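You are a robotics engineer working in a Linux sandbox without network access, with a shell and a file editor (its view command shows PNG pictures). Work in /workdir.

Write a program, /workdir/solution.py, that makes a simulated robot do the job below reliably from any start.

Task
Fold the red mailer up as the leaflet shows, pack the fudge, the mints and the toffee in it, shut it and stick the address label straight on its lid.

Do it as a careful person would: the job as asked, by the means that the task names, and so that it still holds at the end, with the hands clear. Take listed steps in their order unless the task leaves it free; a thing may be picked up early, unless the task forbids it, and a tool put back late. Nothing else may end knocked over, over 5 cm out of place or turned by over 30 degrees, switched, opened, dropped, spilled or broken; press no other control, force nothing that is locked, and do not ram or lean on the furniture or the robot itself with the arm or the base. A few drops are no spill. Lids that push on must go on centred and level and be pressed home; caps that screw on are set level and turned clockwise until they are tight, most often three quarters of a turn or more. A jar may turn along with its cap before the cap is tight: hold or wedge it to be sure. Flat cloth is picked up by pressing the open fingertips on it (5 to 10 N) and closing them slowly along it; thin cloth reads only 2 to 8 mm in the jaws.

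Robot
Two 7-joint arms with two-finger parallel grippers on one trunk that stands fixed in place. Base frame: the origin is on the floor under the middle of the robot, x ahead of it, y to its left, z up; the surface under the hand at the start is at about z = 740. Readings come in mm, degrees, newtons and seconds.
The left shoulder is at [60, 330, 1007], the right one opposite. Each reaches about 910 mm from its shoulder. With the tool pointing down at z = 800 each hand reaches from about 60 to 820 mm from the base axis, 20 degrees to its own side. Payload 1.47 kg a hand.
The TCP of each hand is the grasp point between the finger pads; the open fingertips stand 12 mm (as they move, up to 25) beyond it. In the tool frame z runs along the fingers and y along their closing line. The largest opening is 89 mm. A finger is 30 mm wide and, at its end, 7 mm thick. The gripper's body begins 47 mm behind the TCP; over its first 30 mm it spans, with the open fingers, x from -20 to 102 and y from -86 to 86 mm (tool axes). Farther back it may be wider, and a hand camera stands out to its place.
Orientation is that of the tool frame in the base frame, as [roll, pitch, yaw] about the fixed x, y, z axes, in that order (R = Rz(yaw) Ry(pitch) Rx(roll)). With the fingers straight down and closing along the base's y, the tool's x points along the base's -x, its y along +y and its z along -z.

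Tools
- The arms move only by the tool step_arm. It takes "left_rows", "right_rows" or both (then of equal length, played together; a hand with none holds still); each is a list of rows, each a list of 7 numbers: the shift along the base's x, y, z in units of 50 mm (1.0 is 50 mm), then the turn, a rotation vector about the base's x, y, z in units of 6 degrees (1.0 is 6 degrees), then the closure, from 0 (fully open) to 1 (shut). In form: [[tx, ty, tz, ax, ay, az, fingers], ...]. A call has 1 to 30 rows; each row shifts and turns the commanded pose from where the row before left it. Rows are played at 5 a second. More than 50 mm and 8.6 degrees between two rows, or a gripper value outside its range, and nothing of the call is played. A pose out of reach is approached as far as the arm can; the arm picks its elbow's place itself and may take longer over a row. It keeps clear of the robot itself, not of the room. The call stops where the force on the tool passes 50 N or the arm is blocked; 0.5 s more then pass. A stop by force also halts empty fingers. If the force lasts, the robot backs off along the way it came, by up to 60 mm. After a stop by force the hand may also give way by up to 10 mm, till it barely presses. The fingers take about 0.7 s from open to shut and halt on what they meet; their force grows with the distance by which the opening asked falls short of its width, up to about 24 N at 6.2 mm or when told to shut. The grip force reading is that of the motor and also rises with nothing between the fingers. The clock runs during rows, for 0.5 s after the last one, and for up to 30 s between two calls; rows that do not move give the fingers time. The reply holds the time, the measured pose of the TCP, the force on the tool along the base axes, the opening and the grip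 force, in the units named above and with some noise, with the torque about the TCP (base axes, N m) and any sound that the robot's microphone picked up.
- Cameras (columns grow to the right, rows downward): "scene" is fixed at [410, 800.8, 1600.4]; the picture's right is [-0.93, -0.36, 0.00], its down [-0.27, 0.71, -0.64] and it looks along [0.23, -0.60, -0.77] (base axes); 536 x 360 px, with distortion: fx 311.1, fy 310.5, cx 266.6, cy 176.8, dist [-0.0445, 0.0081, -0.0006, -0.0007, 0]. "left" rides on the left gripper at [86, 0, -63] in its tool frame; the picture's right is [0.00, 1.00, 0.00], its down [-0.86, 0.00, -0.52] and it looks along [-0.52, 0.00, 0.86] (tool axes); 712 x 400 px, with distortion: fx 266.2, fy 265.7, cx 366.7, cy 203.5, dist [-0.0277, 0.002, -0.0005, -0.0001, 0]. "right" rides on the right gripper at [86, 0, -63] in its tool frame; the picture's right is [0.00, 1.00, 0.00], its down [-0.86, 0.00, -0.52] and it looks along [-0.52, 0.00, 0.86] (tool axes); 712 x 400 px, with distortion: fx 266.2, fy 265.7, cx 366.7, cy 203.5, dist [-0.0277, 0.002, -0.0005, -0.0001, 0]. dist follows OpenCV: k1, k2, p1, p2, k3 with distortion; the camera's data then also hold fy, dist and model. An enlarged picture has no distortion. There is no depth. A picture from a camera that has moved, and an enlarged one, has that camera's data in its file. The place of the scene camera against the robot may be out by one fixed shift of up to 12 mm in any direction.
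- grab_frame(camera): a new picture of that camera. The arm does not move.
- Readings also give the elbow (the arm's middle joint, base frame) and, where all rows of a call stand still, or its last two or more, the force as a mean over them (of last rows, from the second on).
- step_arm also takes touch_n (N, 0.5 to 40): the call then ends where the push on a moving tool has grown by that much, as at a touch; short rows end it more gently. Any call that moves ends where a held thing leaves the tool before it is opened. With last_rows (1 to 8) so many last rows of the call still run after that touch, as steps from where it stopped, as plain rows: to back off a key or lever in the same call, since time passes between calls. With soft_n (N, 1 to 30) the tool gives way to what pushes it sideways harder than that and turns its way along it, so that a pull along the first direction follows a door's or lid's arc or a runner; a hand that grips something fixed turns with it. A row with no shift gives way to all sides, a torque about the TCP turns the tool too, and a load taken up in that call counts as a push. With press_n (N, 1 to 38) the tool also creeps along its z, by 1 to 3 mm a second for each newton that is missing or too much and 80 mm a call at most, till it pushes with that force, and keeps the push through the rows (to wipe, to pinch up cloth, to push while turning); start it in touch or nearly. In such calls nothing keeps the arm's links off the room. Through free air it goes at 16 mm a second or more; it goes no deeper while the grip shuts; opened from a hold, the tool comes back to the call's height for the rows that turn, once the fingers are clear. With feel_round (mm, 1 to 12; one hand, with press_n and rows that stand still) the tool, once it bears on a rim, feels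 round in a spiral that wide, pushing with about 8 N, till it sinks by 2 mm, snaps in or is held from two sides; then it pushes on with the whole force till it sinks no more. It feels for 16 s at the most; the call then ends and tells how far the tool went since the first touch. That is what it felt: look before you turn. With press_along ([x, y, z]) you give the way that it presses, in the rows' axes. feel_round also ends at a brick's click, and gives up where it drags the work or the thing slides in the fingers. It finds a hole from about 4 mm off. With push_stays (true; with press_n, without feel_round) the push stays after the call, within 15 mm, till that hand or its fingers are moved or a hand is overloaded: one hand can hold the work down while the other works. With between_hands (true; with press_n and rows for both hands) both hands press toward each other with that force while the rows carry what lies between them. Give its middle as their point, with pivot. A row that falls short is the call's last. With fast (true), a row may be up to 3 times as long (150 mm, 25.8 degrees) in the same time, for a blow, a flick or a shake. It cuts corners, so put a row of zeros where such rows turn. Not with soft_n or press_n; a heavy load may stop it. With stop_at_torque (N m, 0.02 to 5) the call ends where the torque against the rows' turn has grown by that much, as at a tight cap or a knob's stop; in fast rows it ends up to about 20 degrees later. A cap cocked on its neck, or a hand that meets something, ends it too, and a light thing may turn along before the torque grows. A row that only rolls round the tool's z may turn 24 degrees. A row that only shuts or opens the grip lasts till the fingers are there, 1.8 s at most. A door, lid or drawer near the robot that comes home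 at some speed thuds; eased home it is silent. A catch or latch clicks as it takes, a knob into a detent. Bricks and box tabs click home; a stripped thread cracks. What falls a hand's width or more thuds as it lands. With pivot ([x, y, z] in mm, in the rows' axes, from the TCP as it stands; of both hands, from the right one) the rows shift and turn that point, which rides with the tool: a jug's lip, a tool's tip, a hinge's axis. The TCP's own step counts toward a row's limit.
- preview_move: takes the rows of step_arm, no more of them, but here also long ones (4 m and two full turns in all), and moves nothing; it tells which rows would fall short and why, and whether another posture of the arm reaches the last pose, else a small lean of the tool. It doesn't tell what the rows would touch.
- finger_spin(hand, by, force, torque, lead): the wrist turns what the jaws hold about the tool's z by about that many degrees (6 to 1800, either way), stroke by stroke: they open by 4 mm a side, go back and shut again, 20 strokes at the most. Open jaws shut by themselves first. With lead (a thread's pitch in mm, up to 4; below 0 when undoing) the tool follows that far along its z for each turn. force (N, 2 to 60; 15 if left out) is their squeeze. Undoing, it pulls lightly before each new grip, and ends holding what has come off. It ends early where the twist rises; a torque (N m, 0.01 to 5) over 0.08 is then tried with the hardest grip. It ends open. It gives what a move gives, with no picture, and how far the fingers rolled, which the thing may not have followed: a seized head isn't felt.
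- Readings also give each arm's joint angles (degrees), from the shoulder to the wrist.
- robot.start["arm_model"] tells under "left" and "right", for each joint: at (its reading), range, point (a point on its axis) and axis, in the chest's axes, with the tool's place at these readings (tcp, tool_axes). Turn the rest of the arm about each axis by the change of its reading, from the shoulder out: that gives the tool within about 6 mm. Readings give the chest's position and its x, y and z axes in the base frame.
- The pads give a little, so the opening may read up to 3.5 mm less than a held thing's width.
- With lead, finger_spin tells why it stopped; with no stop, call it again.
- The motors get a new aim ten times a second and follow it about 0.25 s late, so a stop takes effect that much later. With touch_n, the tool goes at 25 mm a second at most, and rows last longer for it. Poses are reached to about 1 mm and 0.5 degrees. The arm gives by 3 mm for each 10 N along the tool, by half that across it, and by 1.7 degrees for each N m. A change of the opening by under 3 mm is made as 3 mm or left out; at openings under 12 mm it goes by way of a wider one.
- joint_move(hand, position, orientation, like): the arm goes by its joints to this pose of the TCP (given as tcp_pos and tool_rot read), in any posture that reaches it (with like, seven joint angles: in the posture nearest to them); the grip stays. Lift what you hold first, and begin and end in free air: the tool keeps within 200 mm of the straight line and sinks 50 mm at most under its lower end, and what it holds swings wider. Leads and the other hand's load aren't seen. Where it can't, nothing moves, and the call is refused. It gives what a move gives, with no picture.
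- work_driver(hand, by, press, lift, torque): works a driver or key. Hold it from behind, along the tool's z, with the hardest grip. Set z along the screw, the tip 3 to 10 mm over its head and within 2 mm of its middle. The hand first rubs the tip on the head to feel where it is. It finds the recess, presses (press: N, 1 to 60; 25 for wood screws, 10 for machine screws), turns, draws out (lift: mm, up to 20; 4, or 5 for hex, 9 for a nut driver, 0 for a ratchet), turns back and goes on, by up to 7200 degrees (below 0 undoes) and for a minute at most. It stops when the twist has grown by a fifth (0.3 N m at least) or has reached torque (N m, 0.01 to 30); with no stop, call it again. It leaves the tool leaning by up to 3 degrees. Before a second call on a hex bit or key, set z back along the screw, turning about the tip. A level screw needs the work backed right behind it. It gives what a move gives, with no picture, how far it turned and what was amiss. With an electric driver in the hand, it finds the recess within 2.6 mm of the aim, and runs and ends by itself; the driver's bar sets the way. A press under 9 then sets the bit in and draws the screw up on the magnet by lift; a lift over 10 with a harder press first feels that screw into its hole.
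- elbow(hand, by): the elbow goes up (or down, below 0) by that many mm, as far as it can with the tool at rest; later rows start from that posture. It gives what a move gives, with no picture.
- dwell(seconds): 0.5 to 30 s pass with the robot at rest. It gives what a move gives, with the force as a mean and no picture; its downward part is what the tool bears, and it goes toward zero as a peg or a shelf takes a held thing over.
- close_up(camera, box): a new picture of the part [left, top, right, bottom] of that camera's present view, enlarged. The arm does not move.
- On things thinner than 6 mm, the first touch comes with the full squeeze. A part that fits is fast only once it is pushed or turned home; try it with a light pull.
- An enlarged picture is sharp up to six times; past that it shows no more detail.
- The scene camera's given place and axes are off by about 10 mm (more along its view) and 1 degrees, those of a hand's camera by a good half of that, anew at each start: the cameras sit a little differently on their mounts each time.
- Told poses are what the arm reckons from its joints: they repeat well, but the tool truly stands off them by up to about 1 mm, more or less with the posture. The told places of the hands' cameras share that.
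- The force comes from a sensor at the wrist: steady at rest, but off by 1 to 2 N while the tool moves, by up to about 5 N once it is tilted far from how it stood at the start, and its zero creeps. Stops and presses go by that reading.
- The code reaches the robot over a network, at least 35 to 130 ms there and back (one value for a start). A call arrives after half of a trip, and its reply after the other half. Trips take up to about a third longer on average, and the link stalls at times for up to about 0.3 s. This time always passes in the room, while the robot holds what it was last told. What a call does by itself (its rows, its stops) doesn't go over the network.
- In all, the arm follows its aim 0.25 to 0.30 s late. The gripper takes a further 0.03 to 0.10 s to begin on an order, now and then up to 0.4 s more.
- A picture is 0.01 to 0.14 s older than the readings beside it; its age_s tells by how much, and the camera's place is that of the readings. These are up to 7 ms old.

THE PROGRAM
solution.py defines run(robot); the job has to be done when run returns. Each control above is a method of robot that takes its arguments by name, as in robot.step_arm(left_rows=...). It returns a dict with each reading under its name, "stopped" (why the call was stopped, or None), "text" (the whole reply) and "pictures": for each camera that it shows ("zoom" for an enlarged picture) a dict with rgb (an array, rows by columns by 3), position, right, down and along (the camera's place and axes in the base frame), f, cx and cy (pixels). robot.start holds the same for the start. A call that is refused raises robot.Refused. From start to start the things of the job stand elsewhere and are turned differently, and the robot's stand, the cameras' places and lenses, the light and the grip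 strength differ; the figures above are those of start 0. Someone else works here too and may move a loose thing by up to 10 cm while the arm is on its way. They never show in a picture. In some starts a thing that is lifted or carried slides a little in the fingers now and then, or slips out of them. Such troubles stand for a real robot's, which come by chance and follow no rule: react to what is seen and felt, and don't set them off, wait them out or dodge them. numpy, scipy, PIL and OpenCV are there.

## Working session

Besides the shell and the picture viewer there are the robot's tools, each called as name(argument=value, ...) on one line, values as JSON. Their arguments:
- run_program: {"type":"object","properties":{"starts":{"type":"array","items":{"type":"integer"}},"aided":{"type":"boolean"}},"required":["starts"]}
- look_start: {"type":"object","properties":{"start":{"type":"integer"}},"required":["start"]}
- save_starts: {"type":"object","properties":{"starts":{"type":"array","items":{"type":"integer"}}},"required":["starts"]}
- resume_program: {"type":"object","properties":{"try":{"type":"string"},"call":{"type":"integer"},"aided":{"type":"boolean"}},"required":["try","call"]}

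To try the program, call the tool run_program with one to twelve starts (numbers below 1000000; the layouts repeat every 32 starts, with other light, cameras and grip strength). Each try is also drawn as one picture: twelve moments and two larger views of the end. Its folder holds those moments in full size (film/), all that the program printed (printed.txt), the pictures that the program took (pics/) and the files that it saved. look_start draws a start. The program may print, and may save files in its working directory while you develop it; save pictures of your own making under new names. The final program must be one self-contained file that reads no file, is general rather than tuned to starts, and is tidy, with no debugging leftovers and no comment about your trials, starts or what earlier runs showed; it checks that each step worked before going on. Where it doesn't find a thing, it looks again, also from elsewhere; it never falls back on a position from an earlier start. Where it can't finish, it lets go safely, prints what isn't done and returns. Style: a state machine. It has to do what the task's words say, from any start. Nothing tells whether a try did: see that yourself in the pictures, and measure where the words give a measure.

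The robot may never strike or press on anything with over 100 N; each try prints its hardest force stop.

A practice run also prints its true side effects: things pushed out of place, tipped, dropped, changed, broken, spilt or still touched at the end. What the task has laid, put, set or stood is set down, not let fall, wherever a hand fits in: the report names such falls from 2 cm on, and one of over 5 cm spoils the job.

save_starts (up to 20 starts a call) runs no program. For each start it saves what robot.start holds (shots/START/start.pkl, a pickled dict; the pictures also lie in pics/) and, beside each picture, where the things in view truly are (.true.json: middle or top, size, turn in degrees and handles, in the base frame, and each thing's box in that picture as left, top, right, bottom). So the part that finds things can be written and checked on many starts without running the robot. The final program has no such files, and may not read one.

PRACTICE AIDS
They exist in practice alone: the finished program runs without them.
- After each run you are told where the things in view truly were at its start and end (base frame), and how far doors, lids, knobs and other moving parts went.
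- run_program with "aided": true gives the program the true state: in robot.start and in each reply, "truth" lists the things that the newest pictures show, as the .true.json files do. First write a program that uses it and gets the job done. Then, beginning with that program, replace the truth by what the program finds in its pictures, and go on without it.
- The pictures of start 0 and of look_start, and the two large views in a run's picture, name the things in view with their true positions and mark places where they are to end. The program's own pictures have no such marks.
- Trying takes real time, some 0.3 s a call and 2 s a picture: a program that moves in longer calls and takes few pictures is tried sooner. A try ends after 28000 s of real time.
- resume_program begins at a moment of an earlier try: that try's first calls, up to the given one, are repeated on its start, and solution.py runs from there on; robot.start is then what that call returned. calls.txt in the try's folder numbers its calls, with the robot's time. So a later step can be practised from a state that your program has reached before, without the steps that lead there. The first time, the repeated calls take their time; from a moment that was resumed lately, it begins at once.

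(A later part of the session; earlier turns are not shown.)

run_program(starts=[0], aided=true)

```text
start 0: the program ran to its end; ended at 56 s after 35 calls; force stops 0; side effects: none; picture: runs/005_start0/film.png
truly, at the start (base frame, mm): red mailer middle [525.0, 89.0, 741.0], turned -85.0 degrees; fudge middle [573.0, 452.0, 749.0], turned 178.0 degrees; red mailer inside top [529.0, 90.0, 743.0], turned -85.0 degrees; mints middle [502.0, 538.0, 749.0], turned -22.0 degrees; toffee middle [504.0, -200.0, 749.0], turned -159.0 degrees; address label middle [749.0, -229.0, 810.0], turned -56.0 degrees; red mailer right wall top middle [540.0, -75.0, 741.0], turned to 0.0 degrees (shut 90.0, open 0.0); red mailer right outer wall middle [537.0, -43.0, 741.0], turned to -0.0 degrees (shut 90.0, open 0.0); red mailer right inner wall middle [543.0, -107.0, 741.0], turned to 0.0 degrees (shut 90.0, open 0.0); red mailer right back ear middle [623.0, -28.0, 741.0], turned to 0.0 degrees (shut 90.0, open 0.0); red mailer right front ear middle [450.0, -44.0, 741.0], turned to -0.0 degrees (shut 90.0, open 0.0); red mailer left front ear middle [426.0, 206.0, 741.0], turned to -0.0 degrees (shut 90.0, open 0.0); red mailer right lid wing middle [710.0, -7.0, 741.0], turned to 0.0 degrees (shut 90.0, open 0.0); red mailer back wall middle [612.0, 97.0, 741.0], turned to -0.0 degrees (shut 90.0, open 0.0); red mailer front wall middle [437.0, 81.0, 741.0], turned to 0.0 degrees (shut 90.0, open 0.0); red mailer left inner wall middle [506.0, 285.0, 741.0], turned to 0.0 degrees (shut 90.0, open 0.0)
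truly, at the end (base frame, mm): red mailer middle [525.0, 89.0, 741.0], turned -85.0 degrees; fudge middle [573.0, 452.0, 749.0], turned 178.0 degrees; red mailer inside top [529.0, 90.0, 743.0], turned -85.0 degrees; mints middle [502.0, 538.0, 749.0], turned -22.0 degrees; toffee middle [504.0, -200.0, 749.0], turned -159.0 degrees; address label middle [749.0, -229.0, 810.0], turned -56.0 degrees; red mailer left inner wall middle [506.0, 285.0, 741.0], turned to 0.0 degrees (shut 90.0, open 0.0); red mailer left wall top middle [509.0, 253.0, 742.0], turned to -0.0 degrees (shut 90.0, open 0.0); red mailer left outer wall middle [512.0, 221.0, 742.0], turned to 0.0 degrees (shut 90.0, open 0.0); red mailer left front ear middle [427.0, 207.0, 742.0], turned to -0.0 degrees (shut 90.0, open 0.0); red mailer left back ear middle [599.0, 223.0, 741.0], turned to -0.0 degrees (shut 90.0, open 0.0); red mailer left lid wing middle [689.0, 218.0, 741.0], turned to -0.0 degrees (shut 90.0, open 0.0); red mailer front wall middle [437.0, 81.0, 742.0], turned to 0.0 degrees (shut 90.0, open 0.0); red mailer back wall middle [612.0, 97.0, 741.0], turned to -0.0 degrees (shut 90.0, open 0.0); red mailer right inner wall middle [543.0, -107.0, 742.0], turned to -0.0 degrees (shut 90.0, open 0.0); red mailer lid middle [698.0, 105.0, 741.0], turned to 0.0 degrees (shut 90.0, open 0.0)
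truly, parts that move: red mailer right wall top turns from 90 (shut) to 0 (open) degrees: 0 at the start, 0 to 0 on the way, 0 at the end; red mailer right outer wall turns from 90 (shut) to 0 (open) degrees: -0 at the start, -0 to -0 on the way, -0 at the end; red mailer right inner wall turns from 90 (shut) to 0 (open) degrees: 0 at the start, 0 to 0 on the way, -0 at the end; red mailer right back ear turns from 90 (shut) to 0 (open) degrees: 0 at the start, 0 to 0 on the way, 0 at the end; red mailer right front ear turns from 90 (shut) to 0 (open) degrees: -0 at the start, -0 to -0 on the way, -0 at the end; red mailer left front ear turns from 90 (shut) to 0 (open) degrees: -0 at the start, -0 to -0 on the way, -0 at the end; red mailer right lid wing turns from 90 (shut) to 0 (open) degrees: 0 at the start, 0 to 0 on the way, 0 at the end; red mailer back wall turns from 90 (shut) to 0 (open) degrees: -0 at the start, -0 to -0 on the way, -0 at the end
8, -0.01]
left_finger_gap: 0.0
left_gripper_force: 18.0
left_joint angles: [106.3, -41.6, -109.2, 134.7, -58.8, 47.2, -140.3]
left_elbow: [166.0, 515.1, 1214.9]
right_tcp_pos: [449.8, -199.2, 1015.2]
right_tool_rot: [179.9, -0.2, -180.0]
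right_force: [0.2, 0.2, 0.2]
right_mean force: [-0.09, -0.06, 0.18]
right_moment: [-0.05, 0.03, 0.01]
right_finger_gap: 88.7
right_gripper_force: 0.1
right_joint angles: [-8.0, -13.9, 24.0, 122.2, 6.1, 70.8, -166.7]
right_elbow: [40.3, -306.0, 1303.0]
left joints allow a turn about the tool's z of: [40.0, -350.0]
chest position: [-0.3, -0.0, 1007.0]
chest axes: [[1.0, 0.0, 0.0003], [0.0, 1.0, 0.0001], [-0.0003, -0.0001, 1.0]]
    40.7 [479.9, 339.8, 763.6] [179.9, -0.1, 180.0] [-3.9, 0.9, 10.3] 0.0 None ["right joints allow a turn about the tool's z of", 'truth']
    42.0 [479.3, 340.4, 804.5] [180.0, -0.1, 180.0] [0.1, 0.1, 0.0] 0.0 None ["left joints allow a turn about the tool's z of", 'truth']
    43.4 [479.4, 340.3, 804.5] [-179.9, -0.1, -180.0] [0.1, 0.1, -0.1] 9.9 None ["left joints allow a turn about the tool's z of", 'truth']
    44.9 [479.4, 340.3, 804.6] [-179.9, -0.1, -180.0] [0.0, 0.1, -0.1] 18.0 None ["left joints allow a turn about the tool's z of", 'truth']
    46.3 [479.4, 340.3, 804.5] [-179.9, -0.1, -180.0] [0.0, 0.1, 0.0] 36.0 None ["left joints allow a turn about the tool's z of", 'truth']
    47.7 [479.4, 340.3, 804.5] [-179.9, -0.1, -180.0] [0.1, 0.1, -0.2] 52.7 None ["left joints allow a turn about the tool's z of", 'truth']
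    49.2 [479.4, 340.3, 804.5] [-179.9, -0.1, -180.0] [0.0, 0.1, -0.2] 70.7 None ["left joints allow a turn about the tool's z of", 'truth']
    50.6 [479.4, 340.3, 804.5] [-179.9, -0.1, -180.0] [0.0, 0.1, -0.1] 88.7 None ["left joints allow a turn about the tool's z of", 'truth']
    53.6 [479.8, 341.0, 754.6] [-179.9, -0.1, -180.0] [-0.3, 0.4, 0.9] 88.7 stopped in row 12 (left hand): the force on the tool changed by as much as was asked; the commanded pose now lies on the row's line, as far along as the tool got ["left joints allow a turn about the tool's z of", 'stopped in row 12 (left hand)', 'truth']
    54.8 [480.1, 339.6, 754.5] [-179.9, -0.1, -180.0] [-0.1, 0.0, 0.2] 88.7 None ['truth']
    56.1 [479.7, 340.4, 799.4] [-180.0, 0.0, -180.0] [0.0, 0.1, -0.1] 88.7 None ["left joints allow a turn about the tool's z of", 'truth']
right hand would fall short: row 1 (row 1: the arm is stretched; short by 88.0 mm and 9.0 degrees; no clear posture reaches the last pose from here)
```

```bash
cd /workdir; grep -v -E "^(left_|right_|chest|clock)" runs/005_start0/printed.txt | cut -c1-260; cat > mont.py <<'E'
import sys,glob
from PIL import Image,ImageDraw
# usage: mont.py run pattern [cols] [scale] [first] [count]
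run=glob.glob(f'runs/{int(sys.argv[1]):03d}_*')[0]; pat=sys.argv[2] if len(sys.argv)>2 else '*'
cols=int(sys.argv[3]) if len(sys.argv)>3 else 2; sc=float(sys.argv[4]) if len(sys.argv)>4 else 1
a=int(sys.argv[5]) if len(sys.argv)>5 else 0; n=int(sys.argv[6]) if len(sys.argv)>6 else 99
fs=[f for f in sorted(glob.glob(f'{run}/pics/{pat}.png')) if '/000_' not in f] if not pat.startswith('/') else sorted(glob.glob(run+pat))
fs=fs[a:][:n]
ims=[Image.open(f).convert('RGB') for f in fs]
w=int(max(i.width for i in ims)*sc);h=int(max(i.height for i in ims)*sc)
W=Image.new('RGB',(w*cols,h*((len(ims)+cols-1)//cols)))
for k,(f,i) in enumerate(zip(fs,ims)):
    i=i.resize((int(i.width*sc),int(i.height*sc)),Image.LANCZOS); ImageDraw.Draw(i).text((3,3),f.split('/')[-1],fill=(255,255,0)); W.paste(i,((k%cols)*w,(k//cols)*h))
W.save('pics/m.png'); print(len(fs),W.size)
E
python3 mont.py 5 '*right'
```

```text
left [450. 200. 900.] -> [449.8, 201.0, 899.8] [179.9, -0.3, -179.8] [0.3, 0.2, 0.0] 88.7 None []
right [450. -60. 930.] -> [450.5, -60.6, 929.1] [-179.6, -60.0, 89.3] [-0.1, 0.2, 0.5] 88.7 None []
right joints allow a turn about the tool's z of: [300.0, -40.0]
left [450. 200. 900.] -> [450.2, 199.9, 899.9] [180.0, -0.1, -90.1] [0.0, 0.0, 0.0] 88.7 None []
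left [450. 200. 900.] -> [450.3, 199.9, 899.9] [180.0, -0.1, -90.0] [0.0, 0.1, 0.1] 0.0 None []
left [450. 200. 900.] -> [450.1, 199.7, 899.7] [-179.9, -0.1, -179.9] [0.1, 0.1, -0.1] 0.0 None []
right [ 450. -200. 1000.] -> [450.1, -199.3, 1000.0] [179.9, -0.2, -179.9] [0.1, 0.2, -0.6] 88.7 None []
left [480. 340. 790.] -> [479.9, 340.0, 789.4] [-179.8, -0.2, -180.0] [0.0, -0.1, -0.2] 0.0 None []
    20.7 [479.9, 339.8, 763.7] [-179.9, -0.1, -180.0] [0.2, -0.1, 0.2] 0.0 stopped in row 7 (left hand): the force on the tool changed by as much as was asked; the commanded pose now lies on the row's line, as far along as the tool got ["left joints allow a tu
left joints allow a turn about the tool's z of: [40.0, -350.0]
stopped in row 7 (left hand): the force on the tool changed by as much as was asked; the commanded pose now lies on the row's line, as far along as the tool got
    21.8 [479.8, 339.9, 763.7] [-179.9, -0.1, -180.0] [0.2, -0.2, 0.4] 0.0 None ['truth']
    23.0 [479.8, 339.9, 763.7] [180.0, -0.1, -180.0] [-0.9, 0.1, 2.8] 0.0 None ["left joints allow a turn about the tool's z of", 'truth']
    24.3 [479.8, 339.9, 763.7] [180.0, -0.1, -180.0] [-2.0, 0.4, 5.5] 0.0 None ["left joints allow a turn about the tool's z of", 'truth']
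    25.5 [479.8, 339.8, 763.7] [180.0, -0.1, -180.0] [-3.1, 0.9, 8.2] 0.0 None ["left joints allow a turn about the tool's z of", 'truth']
    26.7 [479.8, 339.8, 763.6] [180.0, -0.1, -180.0] [-4.1, 1.2, 10.8] 0.0 None ["left joints allow a turn about the tool's z of", 'truth']
    28.0 [479.8, 339.8, 763.6] [180.0, -0.1, -180.0] [-4.1, 1.1, 10.9] 0.0 None ["left joints allow a turn about the tool's z of", 'truth']
    29.2 [479.8, 339.8, 763.6] [180.0, -0.1, -180.0] [-4.1, 1.2, 10.8] 0.0 None ["left joints allow a turn about the tool's z of", 'truth']
    30.5 [479.8, 339.8, 763.6] [180.0, -0.1, -180.0] [-4.2, 1.2, 10.8] 0.0 None ["left joints allow a turn about the tool's z of", 'truth']
    31.7 [479.8, 339.8, 763.6] [180.0, -0.1, -180.0] [-4.2, 1.2, 10.8] 0.0 None ["right joints allow a turn about the tool's z of", 'truth']
    37.3 [479.9, 339.8, 763.6] [180.0, -0.1, -180.0] [-4.0, 1.0, 10.7] 0.0 None ['truth']
    39.5 [479.9, 339.8, 763.6] [180.0, -0.1, -180.0] [-4.1, 1.2, 10.9] 0.0 None ["left joints allow a turn about the tool's z of", 'truth']
left joints allow a turn about the tool's z of: [40.0, -350.0]
    40.7 [479.9, 339.8, 763.6] [179.9, -0.1, 180.0] [-3.9, 0.9, 10.3] 0.0 None ["right joints allow a turn about the tool's z of", 'truth']
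    42.0 [479.3, 340.4, 804.5] [180.0, -0.1, 180.0] [0.1, 0.1, 0.0] 0.0 None ["left joints allow a turn about the tool's z of", 'truth']
    43.4 [479.4, 340.3, 804.5] [-179.9, -0.1, -180.0] [0.1, 0.1, -0.1] 9.9 None ["left joints allow a turn about the tool's z of", 'truth']
    44.9 [479.4, 340.3, 804.6] [-179.9, -0.1, -180.0] [0.0, 0.1, -0.1] 18.0 None ["left joints allow a turn about the tool's z of", 'truth']
    46.3 [479.4, 340.3, 804.5] [-179.9, -0.1, -180.0] [0.0, 0.1, 0.0] 36.0 None ["left joints allow a turn about the tool's z of", 'truth']
    47.7 [479.4, 340.3, 804.5] [-179.9, -0.1, -180.0] [0.1, 0.1, -0.2] 52.7 None ["left joints allow a turn about the tool's z of", 'truth']
    49.2 [479.4, 340.3, 804.5] [-179.9, -0.1, -180.0] [0.0, 0.1, -0.2] 70.7 None ["left joints allow a turn about the tool's z of", 'truth']
    50.6 [479.4, 340.3, 804.5] [-179.9, -0.1, -180.0] [0.0, 0.1, -0.1] 88.7 None ["left joints allow a turn about the tool's z of", 'truth']
    53.6 [479.8, 341.0, 754.6] [-179.9, -0.1, -180.0] [-0.3, 0.4, 0.9] 88.7 stopped in row 12 (left hand): the force on the tool changed by as much as was asked; the commanded pose now lies on the row's line, as far along as the tool got ["left joints allow a 
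    54.8 [480.1, 339.6, 754.5] [-179.9, -0.1, -180.0] [-0.1, 0.0, 0.2] 88.7 None ['truth']
    56.1 [479.7, 340.4, 799.4] [-180.0, 0.0, -180.0] [0.0, 0.1, -0.1] 88.7 None ["left joints allow a turn about the tool's z of", 'truth']
right hand would fall short: row 1 (row 1: the arm is stretched; short by 88.0 mm and 9.0 degrees; no clear posture reaches the last pose from here)
4 (1424, 800)
```

View /workdir/pics/m.png

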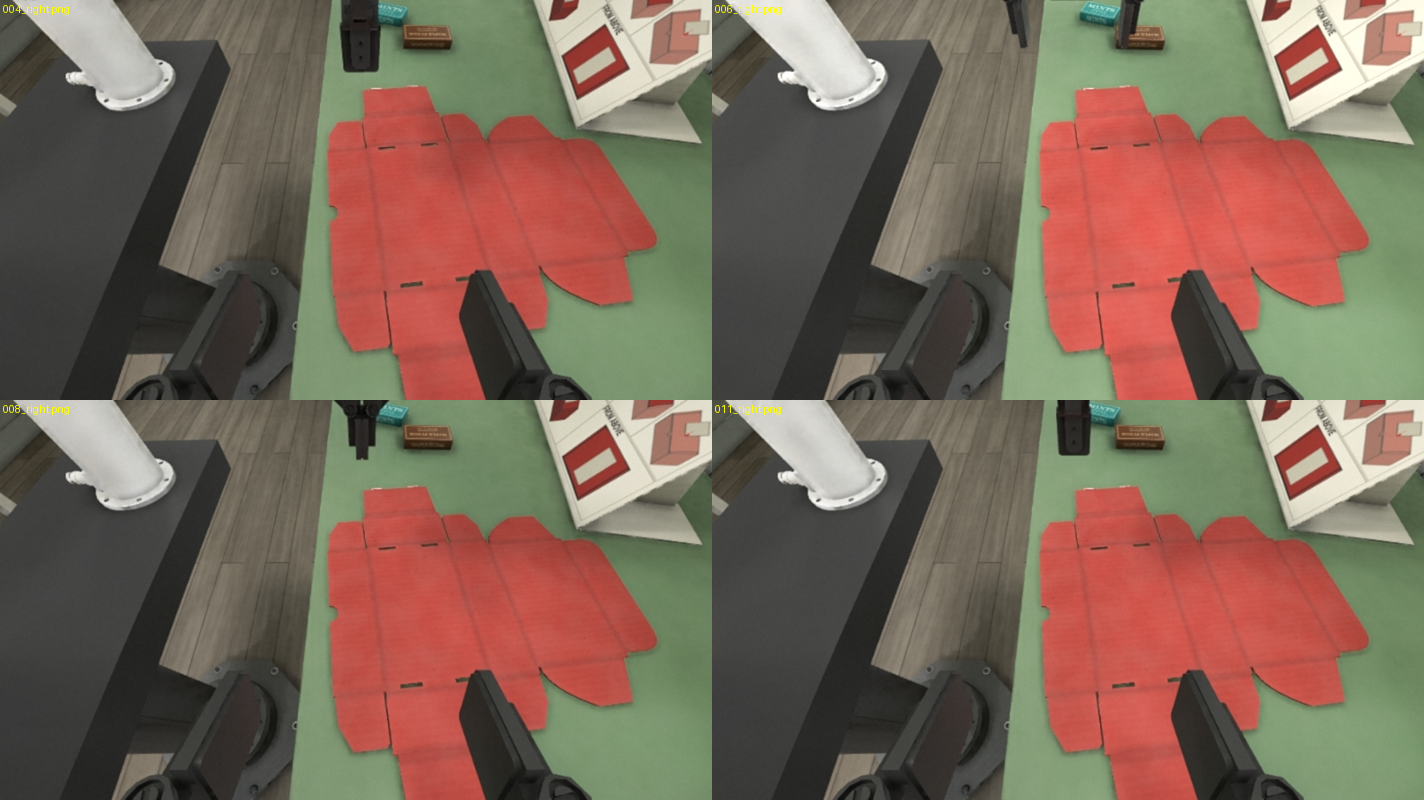

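```bash
cd /workdir; cat > lib1.py <<'E'
import numpy as np, math, pickle
from scipy.spatial.transform import Rotation as Rot
np.set_printoptions(suppress=True,linewidth=200,precision=1)
def Rm(rpy): return Rot.from_euler('xyz',rpy,degrees=True).as_matrix()
def Rv(v): return Rot.from_rotvec(np.radians(np.asarray(v,float))).as_matrix()
def Rz(a): return Rv([0,0,a])
def rv(R): return np.degrees(Rot.from_matrix(R).as_rotvec())
def sind(a): return math.sin(math.radians(a))
def cosd(a): return math.cos(math.radians(a))
def ori(cam,ldir=0,lean=0):
    """camera side towards angle cam; wrist leaning towards angle ldir"""
    return Rv(np.array([-sind(ldir),cosd(ldir),0])*lean)@Rz(cam)@np.diag([1.,-1,-1])
def ext(gap): return 55*math.sqrt(1-((gap-18)/110)**2)-30.55
HANDS=('left','right'); L,R_=HANDS
class B:
    def __init__(s,robot):
        s.r=robot; s.last=robot.start; s.p={};s.R={};s.gap={}
        for h in HANDS:
            s.rebase(h,True); s.gap[h]=min(88.7,s.last[h+'_finger_gap'])
            if s.gap[h]<1.0: s.gap[h]=0
        s.T={}; s.o=np.zeros(3); s.F=np.eye(3); s.take(s.last)
    def rebase(s,h,comp=False):
        s.R[h]=Rm(s.last[h+'_tool_rot']); p=np.array(s.last[h+'_tcp_pos'],float)
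        if comp:
            f=s.R[h].T@np.array(s.last[h+'_force'])
            if np.linalg.norm(f)>2.5: p=p-s.R[h]@(f*np.array([.15,.15,.33]))
        s.p[h]=p
    def take(s,r):
        s.now={}
        for t in r.get('truth',[]): s.T[t['name']]=t; s.now[t['name']]=t
    def frame(s,c=None,yaw=None):
        t=s.T.get('red mailer')
        c=t['centre'] if c is None else c; yaw=t['yaw'] if yaw is None else yaw
        s.o=np.array([c[0],c[1],740.]); s.F=Rz(yaw); s.yaw=yaw
    def look(s,*cams):
        o={}
        for c in cams:
            r=s.r.grab_frame(camera=c); s.take(r); o.update(s.now)
        s.now=o; s.show()
    def show(s):
        print('  TRUTH',' '.join(f"{k[11:].replace('right ','R').replace('left ','L').replace(' ','_')}={t['now']:.0f}" for k,t in sorted(s.now.items()) if 'now' in t), *[f"{k}:{t['centre']},{t['yaw']},{t['tilt']}" for k,t in s.now.items() if k in('red mailer',)])
    def pose(s,tip,R,gap=0,side=0,off=(0,0,0)):
        """tip: box-frame point of the fingertip middle (side 0) or of the pad's edge of finger +-1"""
        Rw=s.F@R
        return (s.o+s.F@np.asarray(tip,float)-Rw@(np.array([0,side*gap/2,ext(gap)])+off),Rw,gap)
    def tip(s,h):
        R=Rm(s.last[h+'_tool_rot']); return s.F.T@(np.array(s.last[h+'_tcp_pos'])+R[:,2]*ext(s.last[h+'_finger_gap'])-s.o)
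    def rows(s,h,way,step,turn):
        p,R,g=s.p[h],s.R[h],s.gap[h]; out=[]
        for (p1,R1,g1) in way:
            d=np.asarray(p1)-p; w=rv(R1@R.T)
            n=max(1,int(np.ceil(max(np.linalg.norm(d)/step,np.linalg.norm(w)/turn)-1e-6)))
            for i in range(n):
                gg=g+(g1-g)*(i+1)/n
                out.append([*map(float,d/n/50),*map(float,w/n/6),float(min(1,max(0,1-gg/88.7)))])
            p,R,g=np.asarray(p1,float),R1,g1
        return out
    def move(s,left=None,right=None,step=40,turn=8,wait=0,tag='',**kw):
        ways={h:([w] if isinstance(w,tuple) else w) for h,w in zip(HANDS,(left,right)) if w is not None}
        rows={h:s.rows(h,w,step,turn) for h,w in ways.items()}
        n=max(map(len,rows.values()))+wait
        for h in rows: rows[h]+=[[0]*6+rows[h][-1][6:]]*(n-len(rows[h]))
        for i in range(0,n,30):
            r=s.last=s.r.step_arm(**{h+'_rows':v[i:i+30] for h,v in rows.items()},**kw)
            notes=[l for l in r['text'].split('\n') if not l.startswith(('left_','right_','chest','clock','left joints','right joints'))]
            if notes: print('  NOTE',notes)
            if r['stopped']: break
        for h,w in ways.items():
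            s.p[h],s.R[h],s.gap[h]=np.asarray(w[-1][0],float),w[-1][1],w[-1][2]
            err=np.linalg.norm(s.p[h]-r[h+'_tcp_pos'])
            if r['stopped'] or any('short' in x for x in notes) or 'press_n' in kw or 'soft_n' in kw: s.rebase(h,True)
        s.say(tag)
        return r
    def say(s,tag=''):
        r=s.last
        print(f"{r['clock']:6.1f} {tag:10s}",' | '.join(f"{h[0]} {s.tip(h)} F{s.F.T@np.array(r.get(h+'_mean force',r[h+'_force']))} g{r[h+'_finger_gap']}" for h in HANDS))
    def by(s,h,d,gap=None,R=None):
        return (s.p[h]+s.F@np.asarray(d,float),s.R[h] if R is None else s.F@R,s.gap[h] if gap is None else gap)
    def touch(s,h,d,n=3,**kw):
        return s.move(**{h:s.by(h,d)},step=4,touch_n=n,tag='touch',**kw)
E
cat > exp.sh <<'E'
#!/bin/bash
cat lib1.py - > solution.py; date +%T
E
chmod +x exp.sh
cat > out.sh <<'E'
#!/bin/bash
d=$(ls -d /workdir/runs/* | tail -1); [ -n "$1" ] && d=$(ls -d /workdir/runs/$(printf %03d $1)_*); echo $d; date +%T; cut -c1-${2:-260} $d/printed.txt
E
chmod +x out.sh
./exp.sh <<'E'
def run(robot):
    b=B(robot); b.frame()
    b.move(left=b.pose((-150,0,130),ori(-90),0),right=b.pose((0,0,130),ori(0,0,55)@Rz(180),88.7))
    b.look('right')
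    b.move(left=b.pose((-150,0,130),ori(-90),88.7),wait=4)
    b.look('right')
    b.move(right=b.pose((245,0,100),ori(-90),0))
    b.move(left=b.pose((-40,0,20),ori(-90,180,15),0))
    b.touch(L,(0,0,-25))
    b.move(left=b.by(L,(0,0,-4)),wait=2)
    b.move(right=b.pose((245,0,15),ori(-90),0))
    b.touch(R_,(0,0,-25))
    b.move(right=b.by(R_,(0,0,0.3)),wait=2)
    b.touch(R_,(-25,0,0))
    b.move(right=b.by(R_,(-2,0,0)),wait=2)
    for i in range(5):
        b.move(right=b.by(R_,(-.3*i,0,3)),wait=2); b.take(b.last); b.show()
    b.look('right')
    b.look('scene')
E
```

```text
17:15:09
```

run_program(starts=[0], aided=true)

```text
start 0: the program ran to its end; ended at 27 s after 20 calls; force stops 0; side effects: care box is still touched; picture: runs/006_start0/film.png
truly, at the start (base frame, mm): red mailer middle [525.0, 89.0, 741.0], turned -85.0 degrees; fudge middle [573.0, 452.0, 749.0], turned 178.0 degrees; red mailer inside top [529.0, 90.0, 743.0], turned -85.0 degrees; mints middle [502.0, 538.0, 749.0], turned -22.0 degrees; toffee middle [504.0, -200.0, 749.0], turned -159.0 degrees; address label middle [749.0, -229.0, 810.0], turned -56.0 degrees; red mailer right wall top middle [540.0, -75.0, 741.0], turned to 0.0 degrees (shut 90.0, open 0.0); red mailer right outer wall middle [537.0, -43.0, 741.0], turned to -0.0 degrees (shut 90.0, open 0.0); red mailer right inner wall middle [543.0, -107.0, 741.0], turned to 0.0 degrees (shut 90.0, open 0.0); red mailer right back ear middle [623.0, -28.0, 741.0], turned to 0.0 degrees (shut 90.0, open 0.0); red mailer right front ear middle [450.0, -44.0, 741.0], turned to -0.0 degrees (shut 90.0, open 0.0); red mailer left front ear middle [426.0, 206.0, 741.0], turned to -0.0 degrees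 (shut 90.0, open 0.0); red mailer right lid wing middle [710.0, -7.0, 741.0], turned to 0.0 degrees (shut 90.0, open 0.0); red mailer back wall middle [612.0, 97.0, 741.0], turned to -0.0 degrees (shut 90.0, open 0.0); red mailer front wall middle [437.0, 81.0, 741.0], turned to 0.0 degrees (shut 90.0, open 0.0); red mailer left inner wall middle [506.0, 285.0, 741.0], turned to 0.0 degrees (shut 90.0, open 0.0)
truly, at the end (base frame, mm): red mailer middle [525.0, 93.0, 741.0], turned -85.0 degrees; fudge middle [573.0, 452.0, 749.0], turned 178.0 degrees; red mailer inside top [529.0, 94.0, 743.0], turned -85.0 degrees; mints middle [502.0, 538.0, 749.0], turned -22.0 degrees; toffee middle [504.0, -201.0, 749.0], turned -159.0 degrees; address label middle [749.0, -229.0, 810.0], turned -56.0 degrees; red mailer right inner wall middle [544.0, -102.0, 742.0], turned to 0.0 degrees (shut 90.0, open 0.0); red mailer right wall top middle [541.0, -71.0, 742.0], turned to 0.1 degrees (shut 90.0, open 0.0); red mailer left outer wall middle [513.0, 225.0, 742.0], turned to 0.0 degrees (shut 90.0, open 0.0); red mailer front wall middle [438.0, 85.0, 742.0], turned to 0.1 degrees (shut 90.0, open 0.0); red mailer back wall middle [613.0, 101.0, 742.0], turned to 0.0 degrees (shut 90.0, open 0.0); red mailer right outer wall middle [538.0, -39.0, 742.0], turned to 0.1 degrees (shut 90.0, open 0.0); red mailer left front ear middle [427.0, 211.0, 742.0], turned to 0.0 degrees (shut 90.0, open 0.0); red mailer left back ear middle [600.0, 227.0, 742.0], turned to 0.0 degrees (shut 90.0, open 0.0); red mailer left wall top middle [510.0, 257.0, 742.0], turned to 0.0 degrees (shut 90.0, open 0.0); red mailer right front ear middle [451.0, -40.0, 742.0], turned to -0.0 degrees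 (shut 90.0, open 0.0)
truly, parts that move: red mailer right wall top turns from 90 (shut) to 0 (open) degrees: 0 at the start, 0 to 0.1 on the way, 0.1 at the end; red mailer right outer wall turns from 90 (shut) to 0 (open) degrees: -0 at the start, -0 to 0.1 on the way, 0.1 at the end; red mailer right inner wall turns from 90 (shut) to 0 (open) degrees: 0 at the start, 0 to 0 on the way, 0 at the end; red mailer right back ear turns from 90 (shut) to 0 (open) degrees: 0 at the start, 0 to 0 on the way, 0 at the end; red mailer right front ear turns from 90 (shut) to 0 (open) degrees: -0 at the start, -0 to -0 on the way, -0 at the end; red mailer left front ear turns from 90 (shut) to 0 (open) degrees: -0 at the start, -0 to -0 on the way, 0 at the end; red mailer right lid wing turns from 90 (shut) to 0 (open) degrees: 0 at the start, 0 to 0 on the way, 0 at the end; red mailer back wall turns from 90 (shut) to 0 (open) degrees: -0 at the start, -0 to -0 on the way, 0 at the end
h as was asked; the commanded pose now lies on the row's line, as far along as the tool got"]
  16.3 touch      l [-39.6   0.7   4.5] F[-0.4 -0.2  1.5] g0.0 | r [244.6  -0.4   0.7] F[ 0.2 -0.1  0.5] g0.0
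  17.5            l [-39.5   0.7   4.7] F[-0.2  0.   1.4] g0.0 | r [244.3  -0.2   0.7] F[ 0.  -0.   0.4] g0.0
  NOTE ["stopped in row 7 (right hand): the force on the tool changed by as much as was asked; the commanded pose now lies on the row's line, as far along as the tool got"]
  19.4 touch      l [-39.9   0.7   4.8] F[-0.6  0.4  0.3] g0.0 | r [228.7   0.    0.7] F[-0.  -0.2  0.1] g0.0
  20.6            l [-39.7   0.8   4.9] F[-0.3  0.3 -0.1] g0.0 | r [226.9  -0.4   0.8] F[-0.  -0.   0.1] g0.0
  21.9            l [-39.8   0.8   4.9] F[-0.3  0.3 -0.1] g0.0 | r [226.7   0.5   3.8] F[ 0.1 -0.1  0.1] g0.0
  TRUTH back_wall=0 front_wall=0 Lback_ear=0 Lfront_ear=0 Louter_wall=0 Lwall_top=0 Rfront_ear=-0 Rinner_wall=0 Router_wall=0 Rwall_top=0 red mailer:[525.0, 93.0, 741.0],-85.0,0
  23.1            l [-39.8   0.8   4.9] F[-0.3  0.4 -0.1] g0.0 | r [226.7   0.7   7.1] F[-0.  -0.1  0.1] g0.0
  TRUTH back_wall=0 front_wall=0 Lback_ear=0 Lfront_ear=0 Louter_wall=0 Lwall_top=0 Rfront_ear=-0 Rinner_wall=0 Router_wall=0 Rwall_top=0 red mailer:[525.0, 93.0, 741.0],-85.0,0
  24.3            l [-39.8   0.8   4.9] F[-0.3  0.3 -0.1] g0.0 | r [225.8   0.1   9.8] F[-0. -0.  0.] g0.0
  TRUTH back_wall=0 front_wall=0 Lback_ear=0 Lfront_ear=0 Louter_wall=0 Lwall_top=0 Rfront_ear=-0 Rinner_wall=0 Router_wall=0 Rwall_top=0 red mailer:[525.0, 93.0, 741.0],-85.0,0
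  25.6            l [-39.8   0.8   4.9] F[-0.3  0.3 -0.1] g0.0 | r [225.   -0.3  13. ] F[ 0.  -0.1  0. ] g0.0
  TRUTH back_wall=0 front_wall=0 Lback_ear=0 Lfront_ear=0 Louter_wall=0 Lwall_top=0 Rfront_ear=-0 Rinner_wall=0 Router_wall=0 Rwall_top=0 red mailer:[525.0, 93.0, 741.0],-85.0,0
  26.8            l [-39.8   0.8   4.9] F[-0.3  0.3 -0.1] g0.0 | r [224.1  -0.5  15.9] F[ 0.1 -0.1  0. ] g0.0
  TRUTH back_wall=0 front_wall=0 Lback_ear=0 Lfront_ear=0 Louter_wall=0 Lwall_top=0 Rfront_ear=-0 Rinner_wall=0 Router_wall=0 Rwall_top=0 red mailer:[525.0, 93.0, 741.0],-85.0,0
  TRUTH back_wall=0 front_wall=0 Lback_ear=0 Lfront_ear=0 Louter_wall=0 Lwall_top=0 Rfront_ear=-0 Rinner_wall=0 Router_wall=0 Rwall_top=0 red mailer:[525.0, 93.0, 741.0],-85.0,0
  TRUTH back_wall=0 front_wall=0 Lback_ear=0 Lfront_ear=0 Louter_wall=0 Lwall_top=0 Rfront_ear=-0 Rinner_wall=0 Router_wall=0 Rwall_top=0 red mailer:[525.0, 93.0, 741.0],-85.0,0
```

```bash
cd /workdir; ./out.sh; python3 mont.py 6 '*'
```

```text
/workdir/runs/006_start0
17:16:24
   3.4            l [-150.7   -0.2  129.5] F[-0.2 -0.1  0. ] g0.0 | r [ -0.1   0.2 130.8] F[ 0.2 -0.5  0.4] g88.7
  TRUTH back_wall=-0 front_wall=0 Lback_ear=0 Lfront_ear=-0 Linner_wall=0 Louter_wall=-0 Lwall_top=0 Rback_ear=0 Rfront_ear=-0 Router_wall=-0 red mailer:[525.0, 89.0, 741.0],-85.0,0
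   5.1            l [-150.8   -0.5  129.3] F[ 0.1 -0.  -0.1] g88.7 | r [  0.1   0.2 130.9] F[-0.1 -0.4  0.3] g88.7
  TRUTH back_wall=-0 front_wall=0 Lback_ear=0 Lfront_ear=-0 Linner_wall=0 Louter_wall=-0 Lwall_top=0 Rback_ear=0 Rfront_ear=-0 Router_wall=-0 red mailer:[525.0, 89.0, 741.0],-85.0,0
   8.4            l [-150.8   -0.6  129.2] F[-0.  -0.1  0.2] g88.7 | r [245.    0.  100.5] F[-0.1  0.1 -0.3] g0.0
   9.9            l [-40.1   0.1  19.9] F[-0.3  0.3 -0.2] g0.0 | r [244.2  -0.  100.6] F[ 0.2 -0.1  0. ] g0.0
  NOTE ["stopped in row 6 (left hand): the force on the tool changed by as much as was asked; the commanded pose now lies on the row's line, as far along as the tool got"]
  11.8 touch      l [-39.6   0.2   4.9] F[-0.6  0.4  0.4] g0.0 | r [244.2  -0.  100.6] F[-0.1  0.   0.1] g0.0
  13.0            l [-39.6   0.6   4. ] F[-1.6 -1.8  6.6] g0.0 | r [244.1  -0.1 100.7] F[-0.1  0.1  0. ] g0.0
  14.4            l [-39.6   0.7   4. ] F[-1.7 -1.8  6.7] g0.0 | r [244.3  -0.1  15.7] F[-0.  -0.1 -0.1] g0.0
  NOTE ["stopped in row 7 (right hand): the force on the tool changed by as much as was asked; the commanded pose now lies on the row's line, as far along as the tool got"]
  16.3 touch      l [-39.6   0.7   4.5] F[-0.4 -0.2  1.5] g0.0 | r [244.6  -0.4   0.7] F[ 0.2 -0.1  0.5] g0.0
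  17.5            l [-39.5   0.7   4.7] F[-0.2  0.   1.4] g0.0 | r [244.3  -0.2   0.7] F[ 0.  -0.   0.4] g0.0
  NOTE ["stopped in row 7 (right hand): the force on the tool changed by as much as was asked; the commanded pose now lies on the row's line, as far along as the tool got"]
  19.4 touch      l [-39.9   0.7   4.8] F[-0.6  0.4  0.3] g0.0 | r [228.7   0.    0.7] F[-0.  -0.2  0.1] g0.0
  20.6            l [-39.7   0.8   4.9] F[-0.3  0.3 -0.1] g0.0 | r [226.9  -0.4   0.8] F[-0.  -0.   0.1] g0.0
  21.9            l [-39.8   0.8   4.9] F[-0.3  0.3 -0.1] g0.0 | r [226.7   0.5   3.8] F[ 0.1 -0.1  0.1] g0.0
  TRUTH back_wall=0 front_wall=0 Lback_ear=0 Lfront_ear=0 Louter_wall=0 Lwall_top=0 Rfront_ear=-0 Rinner_wall=0 Router_wall=0 Rwall_top=0 red mailer:[525.0, 93.0, 741.0],-85.0,0
  23.1            l [-39.8   0.8   4.9] F[-0.3  0.4 -0.1] g0.0 | r [226.7   0.7   7.1] F[-0.  -0.1  0.1] g0.0
  TRUTH back_wall=0 front_wall=0 Lback_ear=0 Lfront_ear=0 Louter_wall=0 Lwall_top=0 Rfront_ear=-0 Rinner_wall=0 Router_wall=0 Rwall_top=0 red mailer:[525.0, 93.0, 741.0],-85.0,0
  24.3            l [-39.8   0.8   4.9] F[-0.3  0.3 -0.1] g0.0 | r [225.8   0.1   9.8] F[-0. -0.  0.] g0.0
  TRUTH back_wall=0 front_wall=0 Lback_ear=0 Lfront_ear=0 Louter_wall=0 Lwall_top=0 Rfront_ear=-0 Rinner_wall=0 Router_wall=0 Rwall_top=0 red mailer:[525.0, 93.0, 741.0],-85.0,0
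  25.6            l [-39.8   0.8   4.9] F[-0.3  0.3 -0.1] g0.0 | r [225.   -0.3  13. ] F[ 0.  -0.1  0. ] g0.0
  TRUTH back_wall=0 front_wall=0 Lback_ear=0 Lfront_ear=0 Louter_wall=0 Lwall_top=0 Rfront_ear=-0 Rinner_wall=0 Router_wall=0 Rwall_top=0 red mailer:[525.0, 93.0, 741.0],-85.0,0
  26.8            l [-39.8   0.8   4.9] F[-0.3  0.3 -0.1] g0.0 | r [224.1  -0.5  15.9] F[ 0.1 -0.1  0. ] g0.0
  TRUTH back_wall=0 front_wall=0 Lback_ear=0 Lfront_ear=0 Louter_wall=0 Lwall_top=0 Rfront_ear=-0 Rinner_wall=0 Router_wall=0 Rwall_top=0 red mailer:[525.0, 93.0, 741.0],-85.0,0
  TRUTH back_wall=0 front_wall=0 Lback_ear=0 Lfront_ear=0 Louter_wall=0 Lwall_top=0 Rfront_ear=-0 Rinner_wall=0 Router_wall=0 Rwall_top=0 red mailer:[525.0, 93.0, 741.0],-85.0,0
  TRUTH back_wall=0 front_wall=0 Lback_ear=0 Lfront_ear=0 Louter_wall=0 Lwall_top=0 Rfront_ear=-0 Rinner_wall=0 Router_wall=0 Rwall_top=0 red mailer:[525.0, 93.0, 741.0],-85.0,0
4 (1424, 800)
```

View /workdir/pics/m.png

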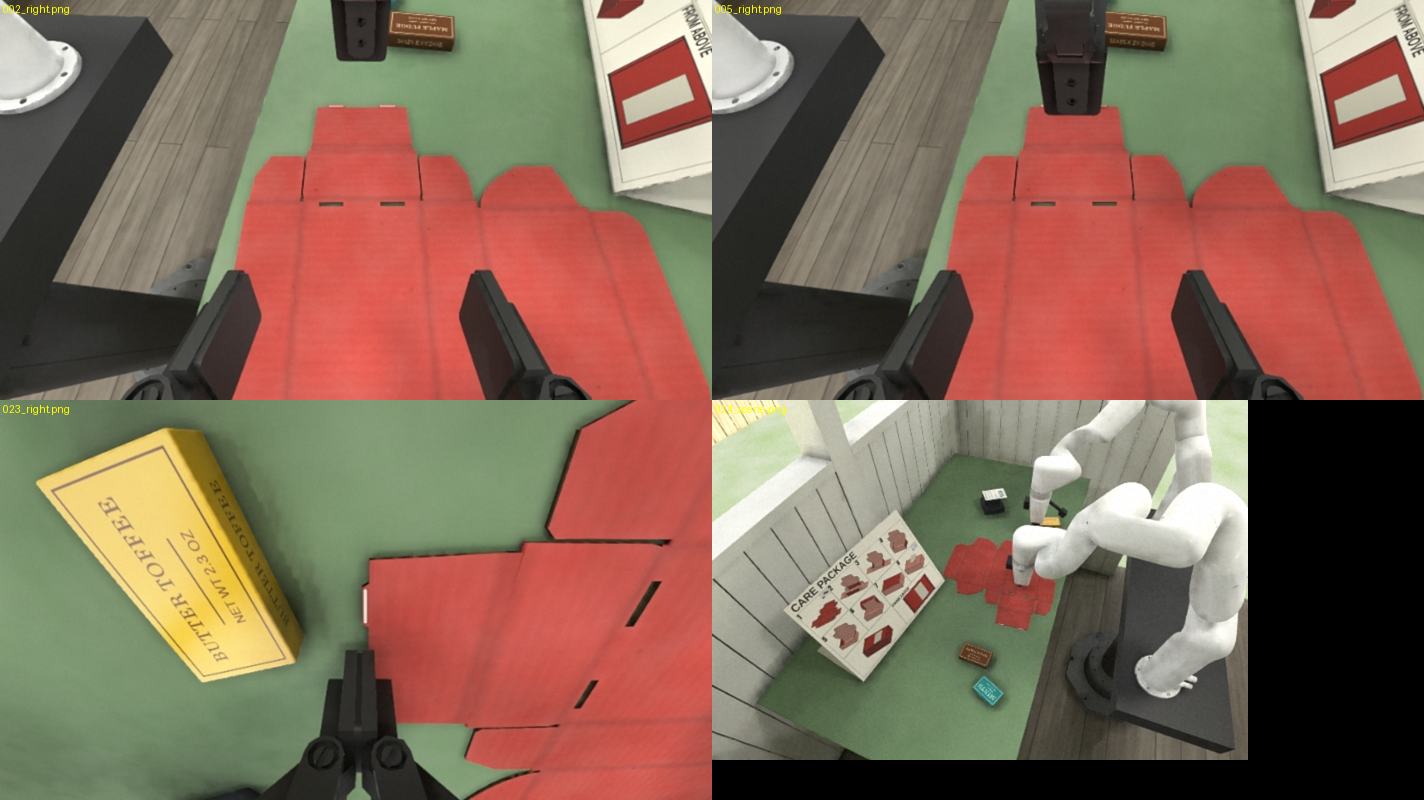

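```bash
cd /workdir; python3 - <<'E'
s=open('lib1.py').read()
s=s.replace("""            if notes: print('  NOTE',notes)""","""            notes=[x for x in notes if 'changed by as much' not in x]
            if notes: print('  NOTE',[x[:150] for x in notes])""")
s+='''    def hold(s,h,n=12,rows=6):
        return s.move(**{h:s.by(h,(0,0,0))},wait=rows,press_n=n,push_stays=True,tag='hold')
'''
open('lib1.py','w').write(s)
E
./exp.sh <<'E'
def run(robot):
    b=B(robot); b.frame()
    b.move(left=b.pose((-40,0,100),ori(-90,180,15),0),right=b.pose((245,0,100),ori(-90),0))
    b.move(left=b.pose((-40,0,7),ori(-90,180,15),0),right=b.pose((240,0,10),ori(-90),0))
    b.hold(L,15)
    b.touch(R_,(0,0,-25))
    b.move(right=b.by(R_,(0,0,0.0)),wait=2)
    b.touch(R_,(-25,0,0))
    b.move(right=b.by(R_,(-1,0,0)),wait=2)
    for i in range(5):
        b.move(right=b.by(R_,(-.3*i,0,3)),wait=2); b.take(b.last); b.show()
    b.look('right')
    robot.close_up(camera='scene',box=[270,80,390,160])
E
```

```text
17:16:45
```

run_program(starts=[0], aided=true)

```text
start 0: the program ran to its end; ended at 17 s after 14 calls; force stops 0; side effects: care box is still touched; care box right inner is still touched; picture: runs/007_start0/film.png
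truly, at the start (base frame, mm): red mailer middle [525.0, 89.0, 741.0], turned -85.0 degrees; fudge middle [573.0, 452.0, 749.0], turned 178.0 degrees; red mailer inside top [529.0, 90.0, 743.0], turned -85.0 degrees; mints middle [502.0, 538.0, 749.0], turned -22.0 degrees; toffee middle [504.0, -200.0, 749.0], turned -159.0 degrees; address label middle [749.0, -229.0, 810.0], turned -56.0 degrees; red mailer right wall top middle [540.0, -75.0, 741.0], turned to 0.0 degrees (shut 90.0, open 0.0); red mailer right outer wall middle [537.0, -43.0, 741.0], turned to -0.0 degrees (shut 90.0, open 0.0); red mailer right inner wall middle [543.0, -107.0, 741.0], turned to 0.0 degrees (shut 90.0, open 0.0); red mailer right back ear middle [623.0, -28.0, 741.0], turned to 0.0 degrees (shut 90.0, open 0.0); red mailer right front ear middle [450.0, -44.0, 741.0], turned to -0.0 degrees (shut 90.0, open 0.0); red mailer left front ear middle [426.0, 206.0, 741.0], turned to -0.0 degrees (shut 90.0, open 0.0); red mailer right lid wing middle [710.0, -7.0, 741.0], turned to 0.0 degrees (shut 90.0, open 0.0); red mailer back wall middle [612.0, 97.0, 741.0], turned to -0.0 degrees (shut 90.0, open 0.0); red mailer front wall middle [437.0, 81.0, 741.0], turned to 0.0 degrees (shut 90.0, open 0.0); red mailer left inner wall middle [506.0, 285.0, 741.0], turned to 0.0 degrees (shut 90.0, open 0.0)
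truly, at the end (base frame, mm): red mailer middle [526.0, 88.0, 741.0], turned -85.0 degrees; fudge middle [573.0, 452.0, 749.0], turned 178.0 degrees; red mailer inside top [530.0, 88.0, 743.0], turned -85.0 degrees; mints middle [502.0, 538.0, 749.0], turned -22.0 degrees; toffee middle [504.0, -200.0, 749.0], turned -159.0 degrees; address label middle [749.0, -229.0, 810.0], turned -56.0 degrees; red mailer right inner wall middle [544.0, -107.0, 751.0], turned to 3.5 degrees (shut 90.0, open 0.0); red mailer right wall top middle [542.0, -76.0, 745.0], turned to 3.8 degrees (shut 90.0, open 0.0); red mailer left outer wall middle [514.0, 220.0, 741.0], turned to 0.0 degrees (shut 90.0, open 0.0); red mailer back wall middle [614.0, 96.0, 742.0], turned to 0.0 degrees (shut 90.0, open 0.0); red mailer front wall middle [439.0, 80.0, 742.0], turned to 0.1 degrees (shut 90.0, open 0.0); red mailer right outer wall middle [538.0, -44.0, 743.0], turned to 3.3 degrees (shut 90.0, open 0.0); red mailer left back ear middle [600.0, 221.0, 742.0], turned to 0.0 degrees (shut 90.0, open 0.0); red mailer left front ear middle [428.0, 205.0, 742.0], turned to 0.0 degrees (shut 90.0, open 0.0); red mailer left wall top middle [510.0, 252.0, 742.0], turned to -0.0 degrees (shut 90.0, open 0.0); red mailer right front ear middle [452.0, -46.0, 742.0], turned to -0.0 degrees (shut 90.0, open 0.0)
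truly, parts that move: red mailer right wall top turns from 90 (shut) to 0 (open) degrees: 0 at the start, 0 to 3.8 on the way, 3.8 at the end; red mailer right outer wall turns from 90 (shut) to 0 (open) degrees: -0 at the start, -0 to 3.3 on the way, 3.3 at the end; red mailer right inner wall turns from 90 (shut) to 0 (open) degrees: 0 at the start, 0 to 3.5 on the way, 3.5 at the end; red mailer right back ear turns from 90 (shut) to 0 (open) degrees: 0 at the start, 0 to 0 on the way, 0 at the end; red mailer right front ear turns from 90 (shut) to 0 (open) degrees: -0 at the start, -0 to -0 on the way, -0 at the end; red mailer left front ear turns from 90 (shut) to 0 (open) degrees: -0 at the start, -0 to -0 on the way, 0 at the end; red mailer right lid wing turns from 90 (shut) to 0 (open) degrees: 0 at the start, 0 to 0 on the way, 0 at the end; red mailer back wall turns from 90 (shut) to 0 (open) degrees: -0 at the start, -0 to -0 on the way, 0 at the end
   2.4            l [-41.1  -0.1  99.9] F[-0.5  0.3 -0.2] g0.0 | r [244.8   0.  100.5] F[0.  0.2 0. ] g0.0
   3.6            l [-40.3   0.    6.5] F[-0.1  0.6  0. ] g0.0 | r [239.5   0.4  10.5] F[-0.4  0.5  0. ] g0.0
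   5.7 hold       l [-38.4   1.    3.1] F[-4.2 -3.3 12.7] g0.0 | r [239.8  -0.1  10.5] F[-0.  0.  0.] g0.0
   7.2 touch      l [-38.4   1.1   3.1] F[-4.5 -3.4 13.5] g0.0 | r [239.2   0.1   0.8] F[-0.1  0.1  0.2] g0.0
   8.4            l [-38.3   1.1   3.1] F[-4.4 -3.5 13.4] g0.0 | r [239.3   0.3   0.9] F[-0.1  0.1  0.1] g0.0
   9.8 touch      l [-38.3   1.2   3.1] F[-4.2 -3.3 13.3] g0.0 | r [231.8   0.6   1. ] F[1.  0.3 0.1] g0.0
  11.1            l [-38.3   1.2   3.1] F[-4.3 -3.3 13.3] g0.0 | r [231.6   0.5   1.2] F[2.  1.2 0. ] g0.0
  12.3            l [-38.2   1.2   3.1] F[-4.3 -3.3 13.3] g0.0 | r [231.6   0.1   3.2] F[ 2.5  1.3 -0. ] g0.0
  TRUTH back_wall=0 front_wall=0 Lback_ear=0 Lfront_ear=0 Louter_wall=0 Lwall_top=-0 Rfront_ear=-0 Rinner_wall=0 Router_wall=1 Rwall_top=0 red mailer:[526.0, 88.0, 741.0],-85.0,0
  13.5            l [-38.2   1.2   3.1] F[-4.8 -3.  14.3] g0.0 | r [231.3  -0.    6.5] F[ 2.4  1.2 -0.1] g0.0
  TRUTH back_wall=0 front_wall=0 Lback_ear=0 Lfront_ear=0 Louter_wall=0 Lwall_top=-0 Rfront_ear=-0 Rinner_wall=1 Router_wall=2 Rwall_top=1 red mailer:[526.0, 88.0, 741.0],-85.0,0
  14.8            l [-38.2   1.2   3.1] F[-5.  -2.7 14.7] g0.0 | r [231.3  -0.1   9.3] F[ 2.6  0.2 -0.1] g0.0
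  TRUTH back_wall=0 front_wall=0 Lback_ear=0 Lfront_ear=0 Louter_wall=0 Lwall_top=-0 Rfront_ear=-0 Rinner_wall=1 Router_wall=2 Rwall_top=2 red mailer:[526.0, 88.0, 741.0],-85.0,0
  16.0            l [-38.2   1.3   3.1] F[-4.9 -2.7 14.7] g0.0 | r [230.6  -0.1  12.2] F[ 3.5 -0.   0.1] g0.0
  TRUTH back_wall=0 front_wall=0 Lback_ear=0 Lfront_ear=0 Louter_wall=0 Lwall_top=-0 Rfront_ear=-0 Rinner_wall=2 Router_wall=3 Rwall_top=3 red mailer:[526.0, 88.0, 741.0],-85.0,0
  17.3            l [-38.2   1.3   3.1] F[-4.9 -2.6 14.7] g0.0 | r [230.   -0.2  15.1] F[ 4.3 -0.1  0.2] g0.0
  TRUTH back_wall=0 front_wall=0 Lback_ear=0 Lfront_ear=0 Louter_wall=0 Lwall_top=-0 Rfront_ear=-0 Rinner_wall=4 Router_wall=3 Rwall_top=4 red mailer:[526.0, 88.0, 741.0],-85.0,0
  TRUTH back_wall=0 front_wall=0 Lback_ear=0 Lfront_ear=0 Louter_wall=0 Lwall_top=-0 Rfront_ear=-0 Rinner_wall=4 Router_wall=3 Rwall_top=4 red mailer:[526.0, 88.0, 741.0],-85.0,0
```

```bash
cd /workdir; python3 mont.py 7 '*'
```

```text
2 (1424, 400)
```

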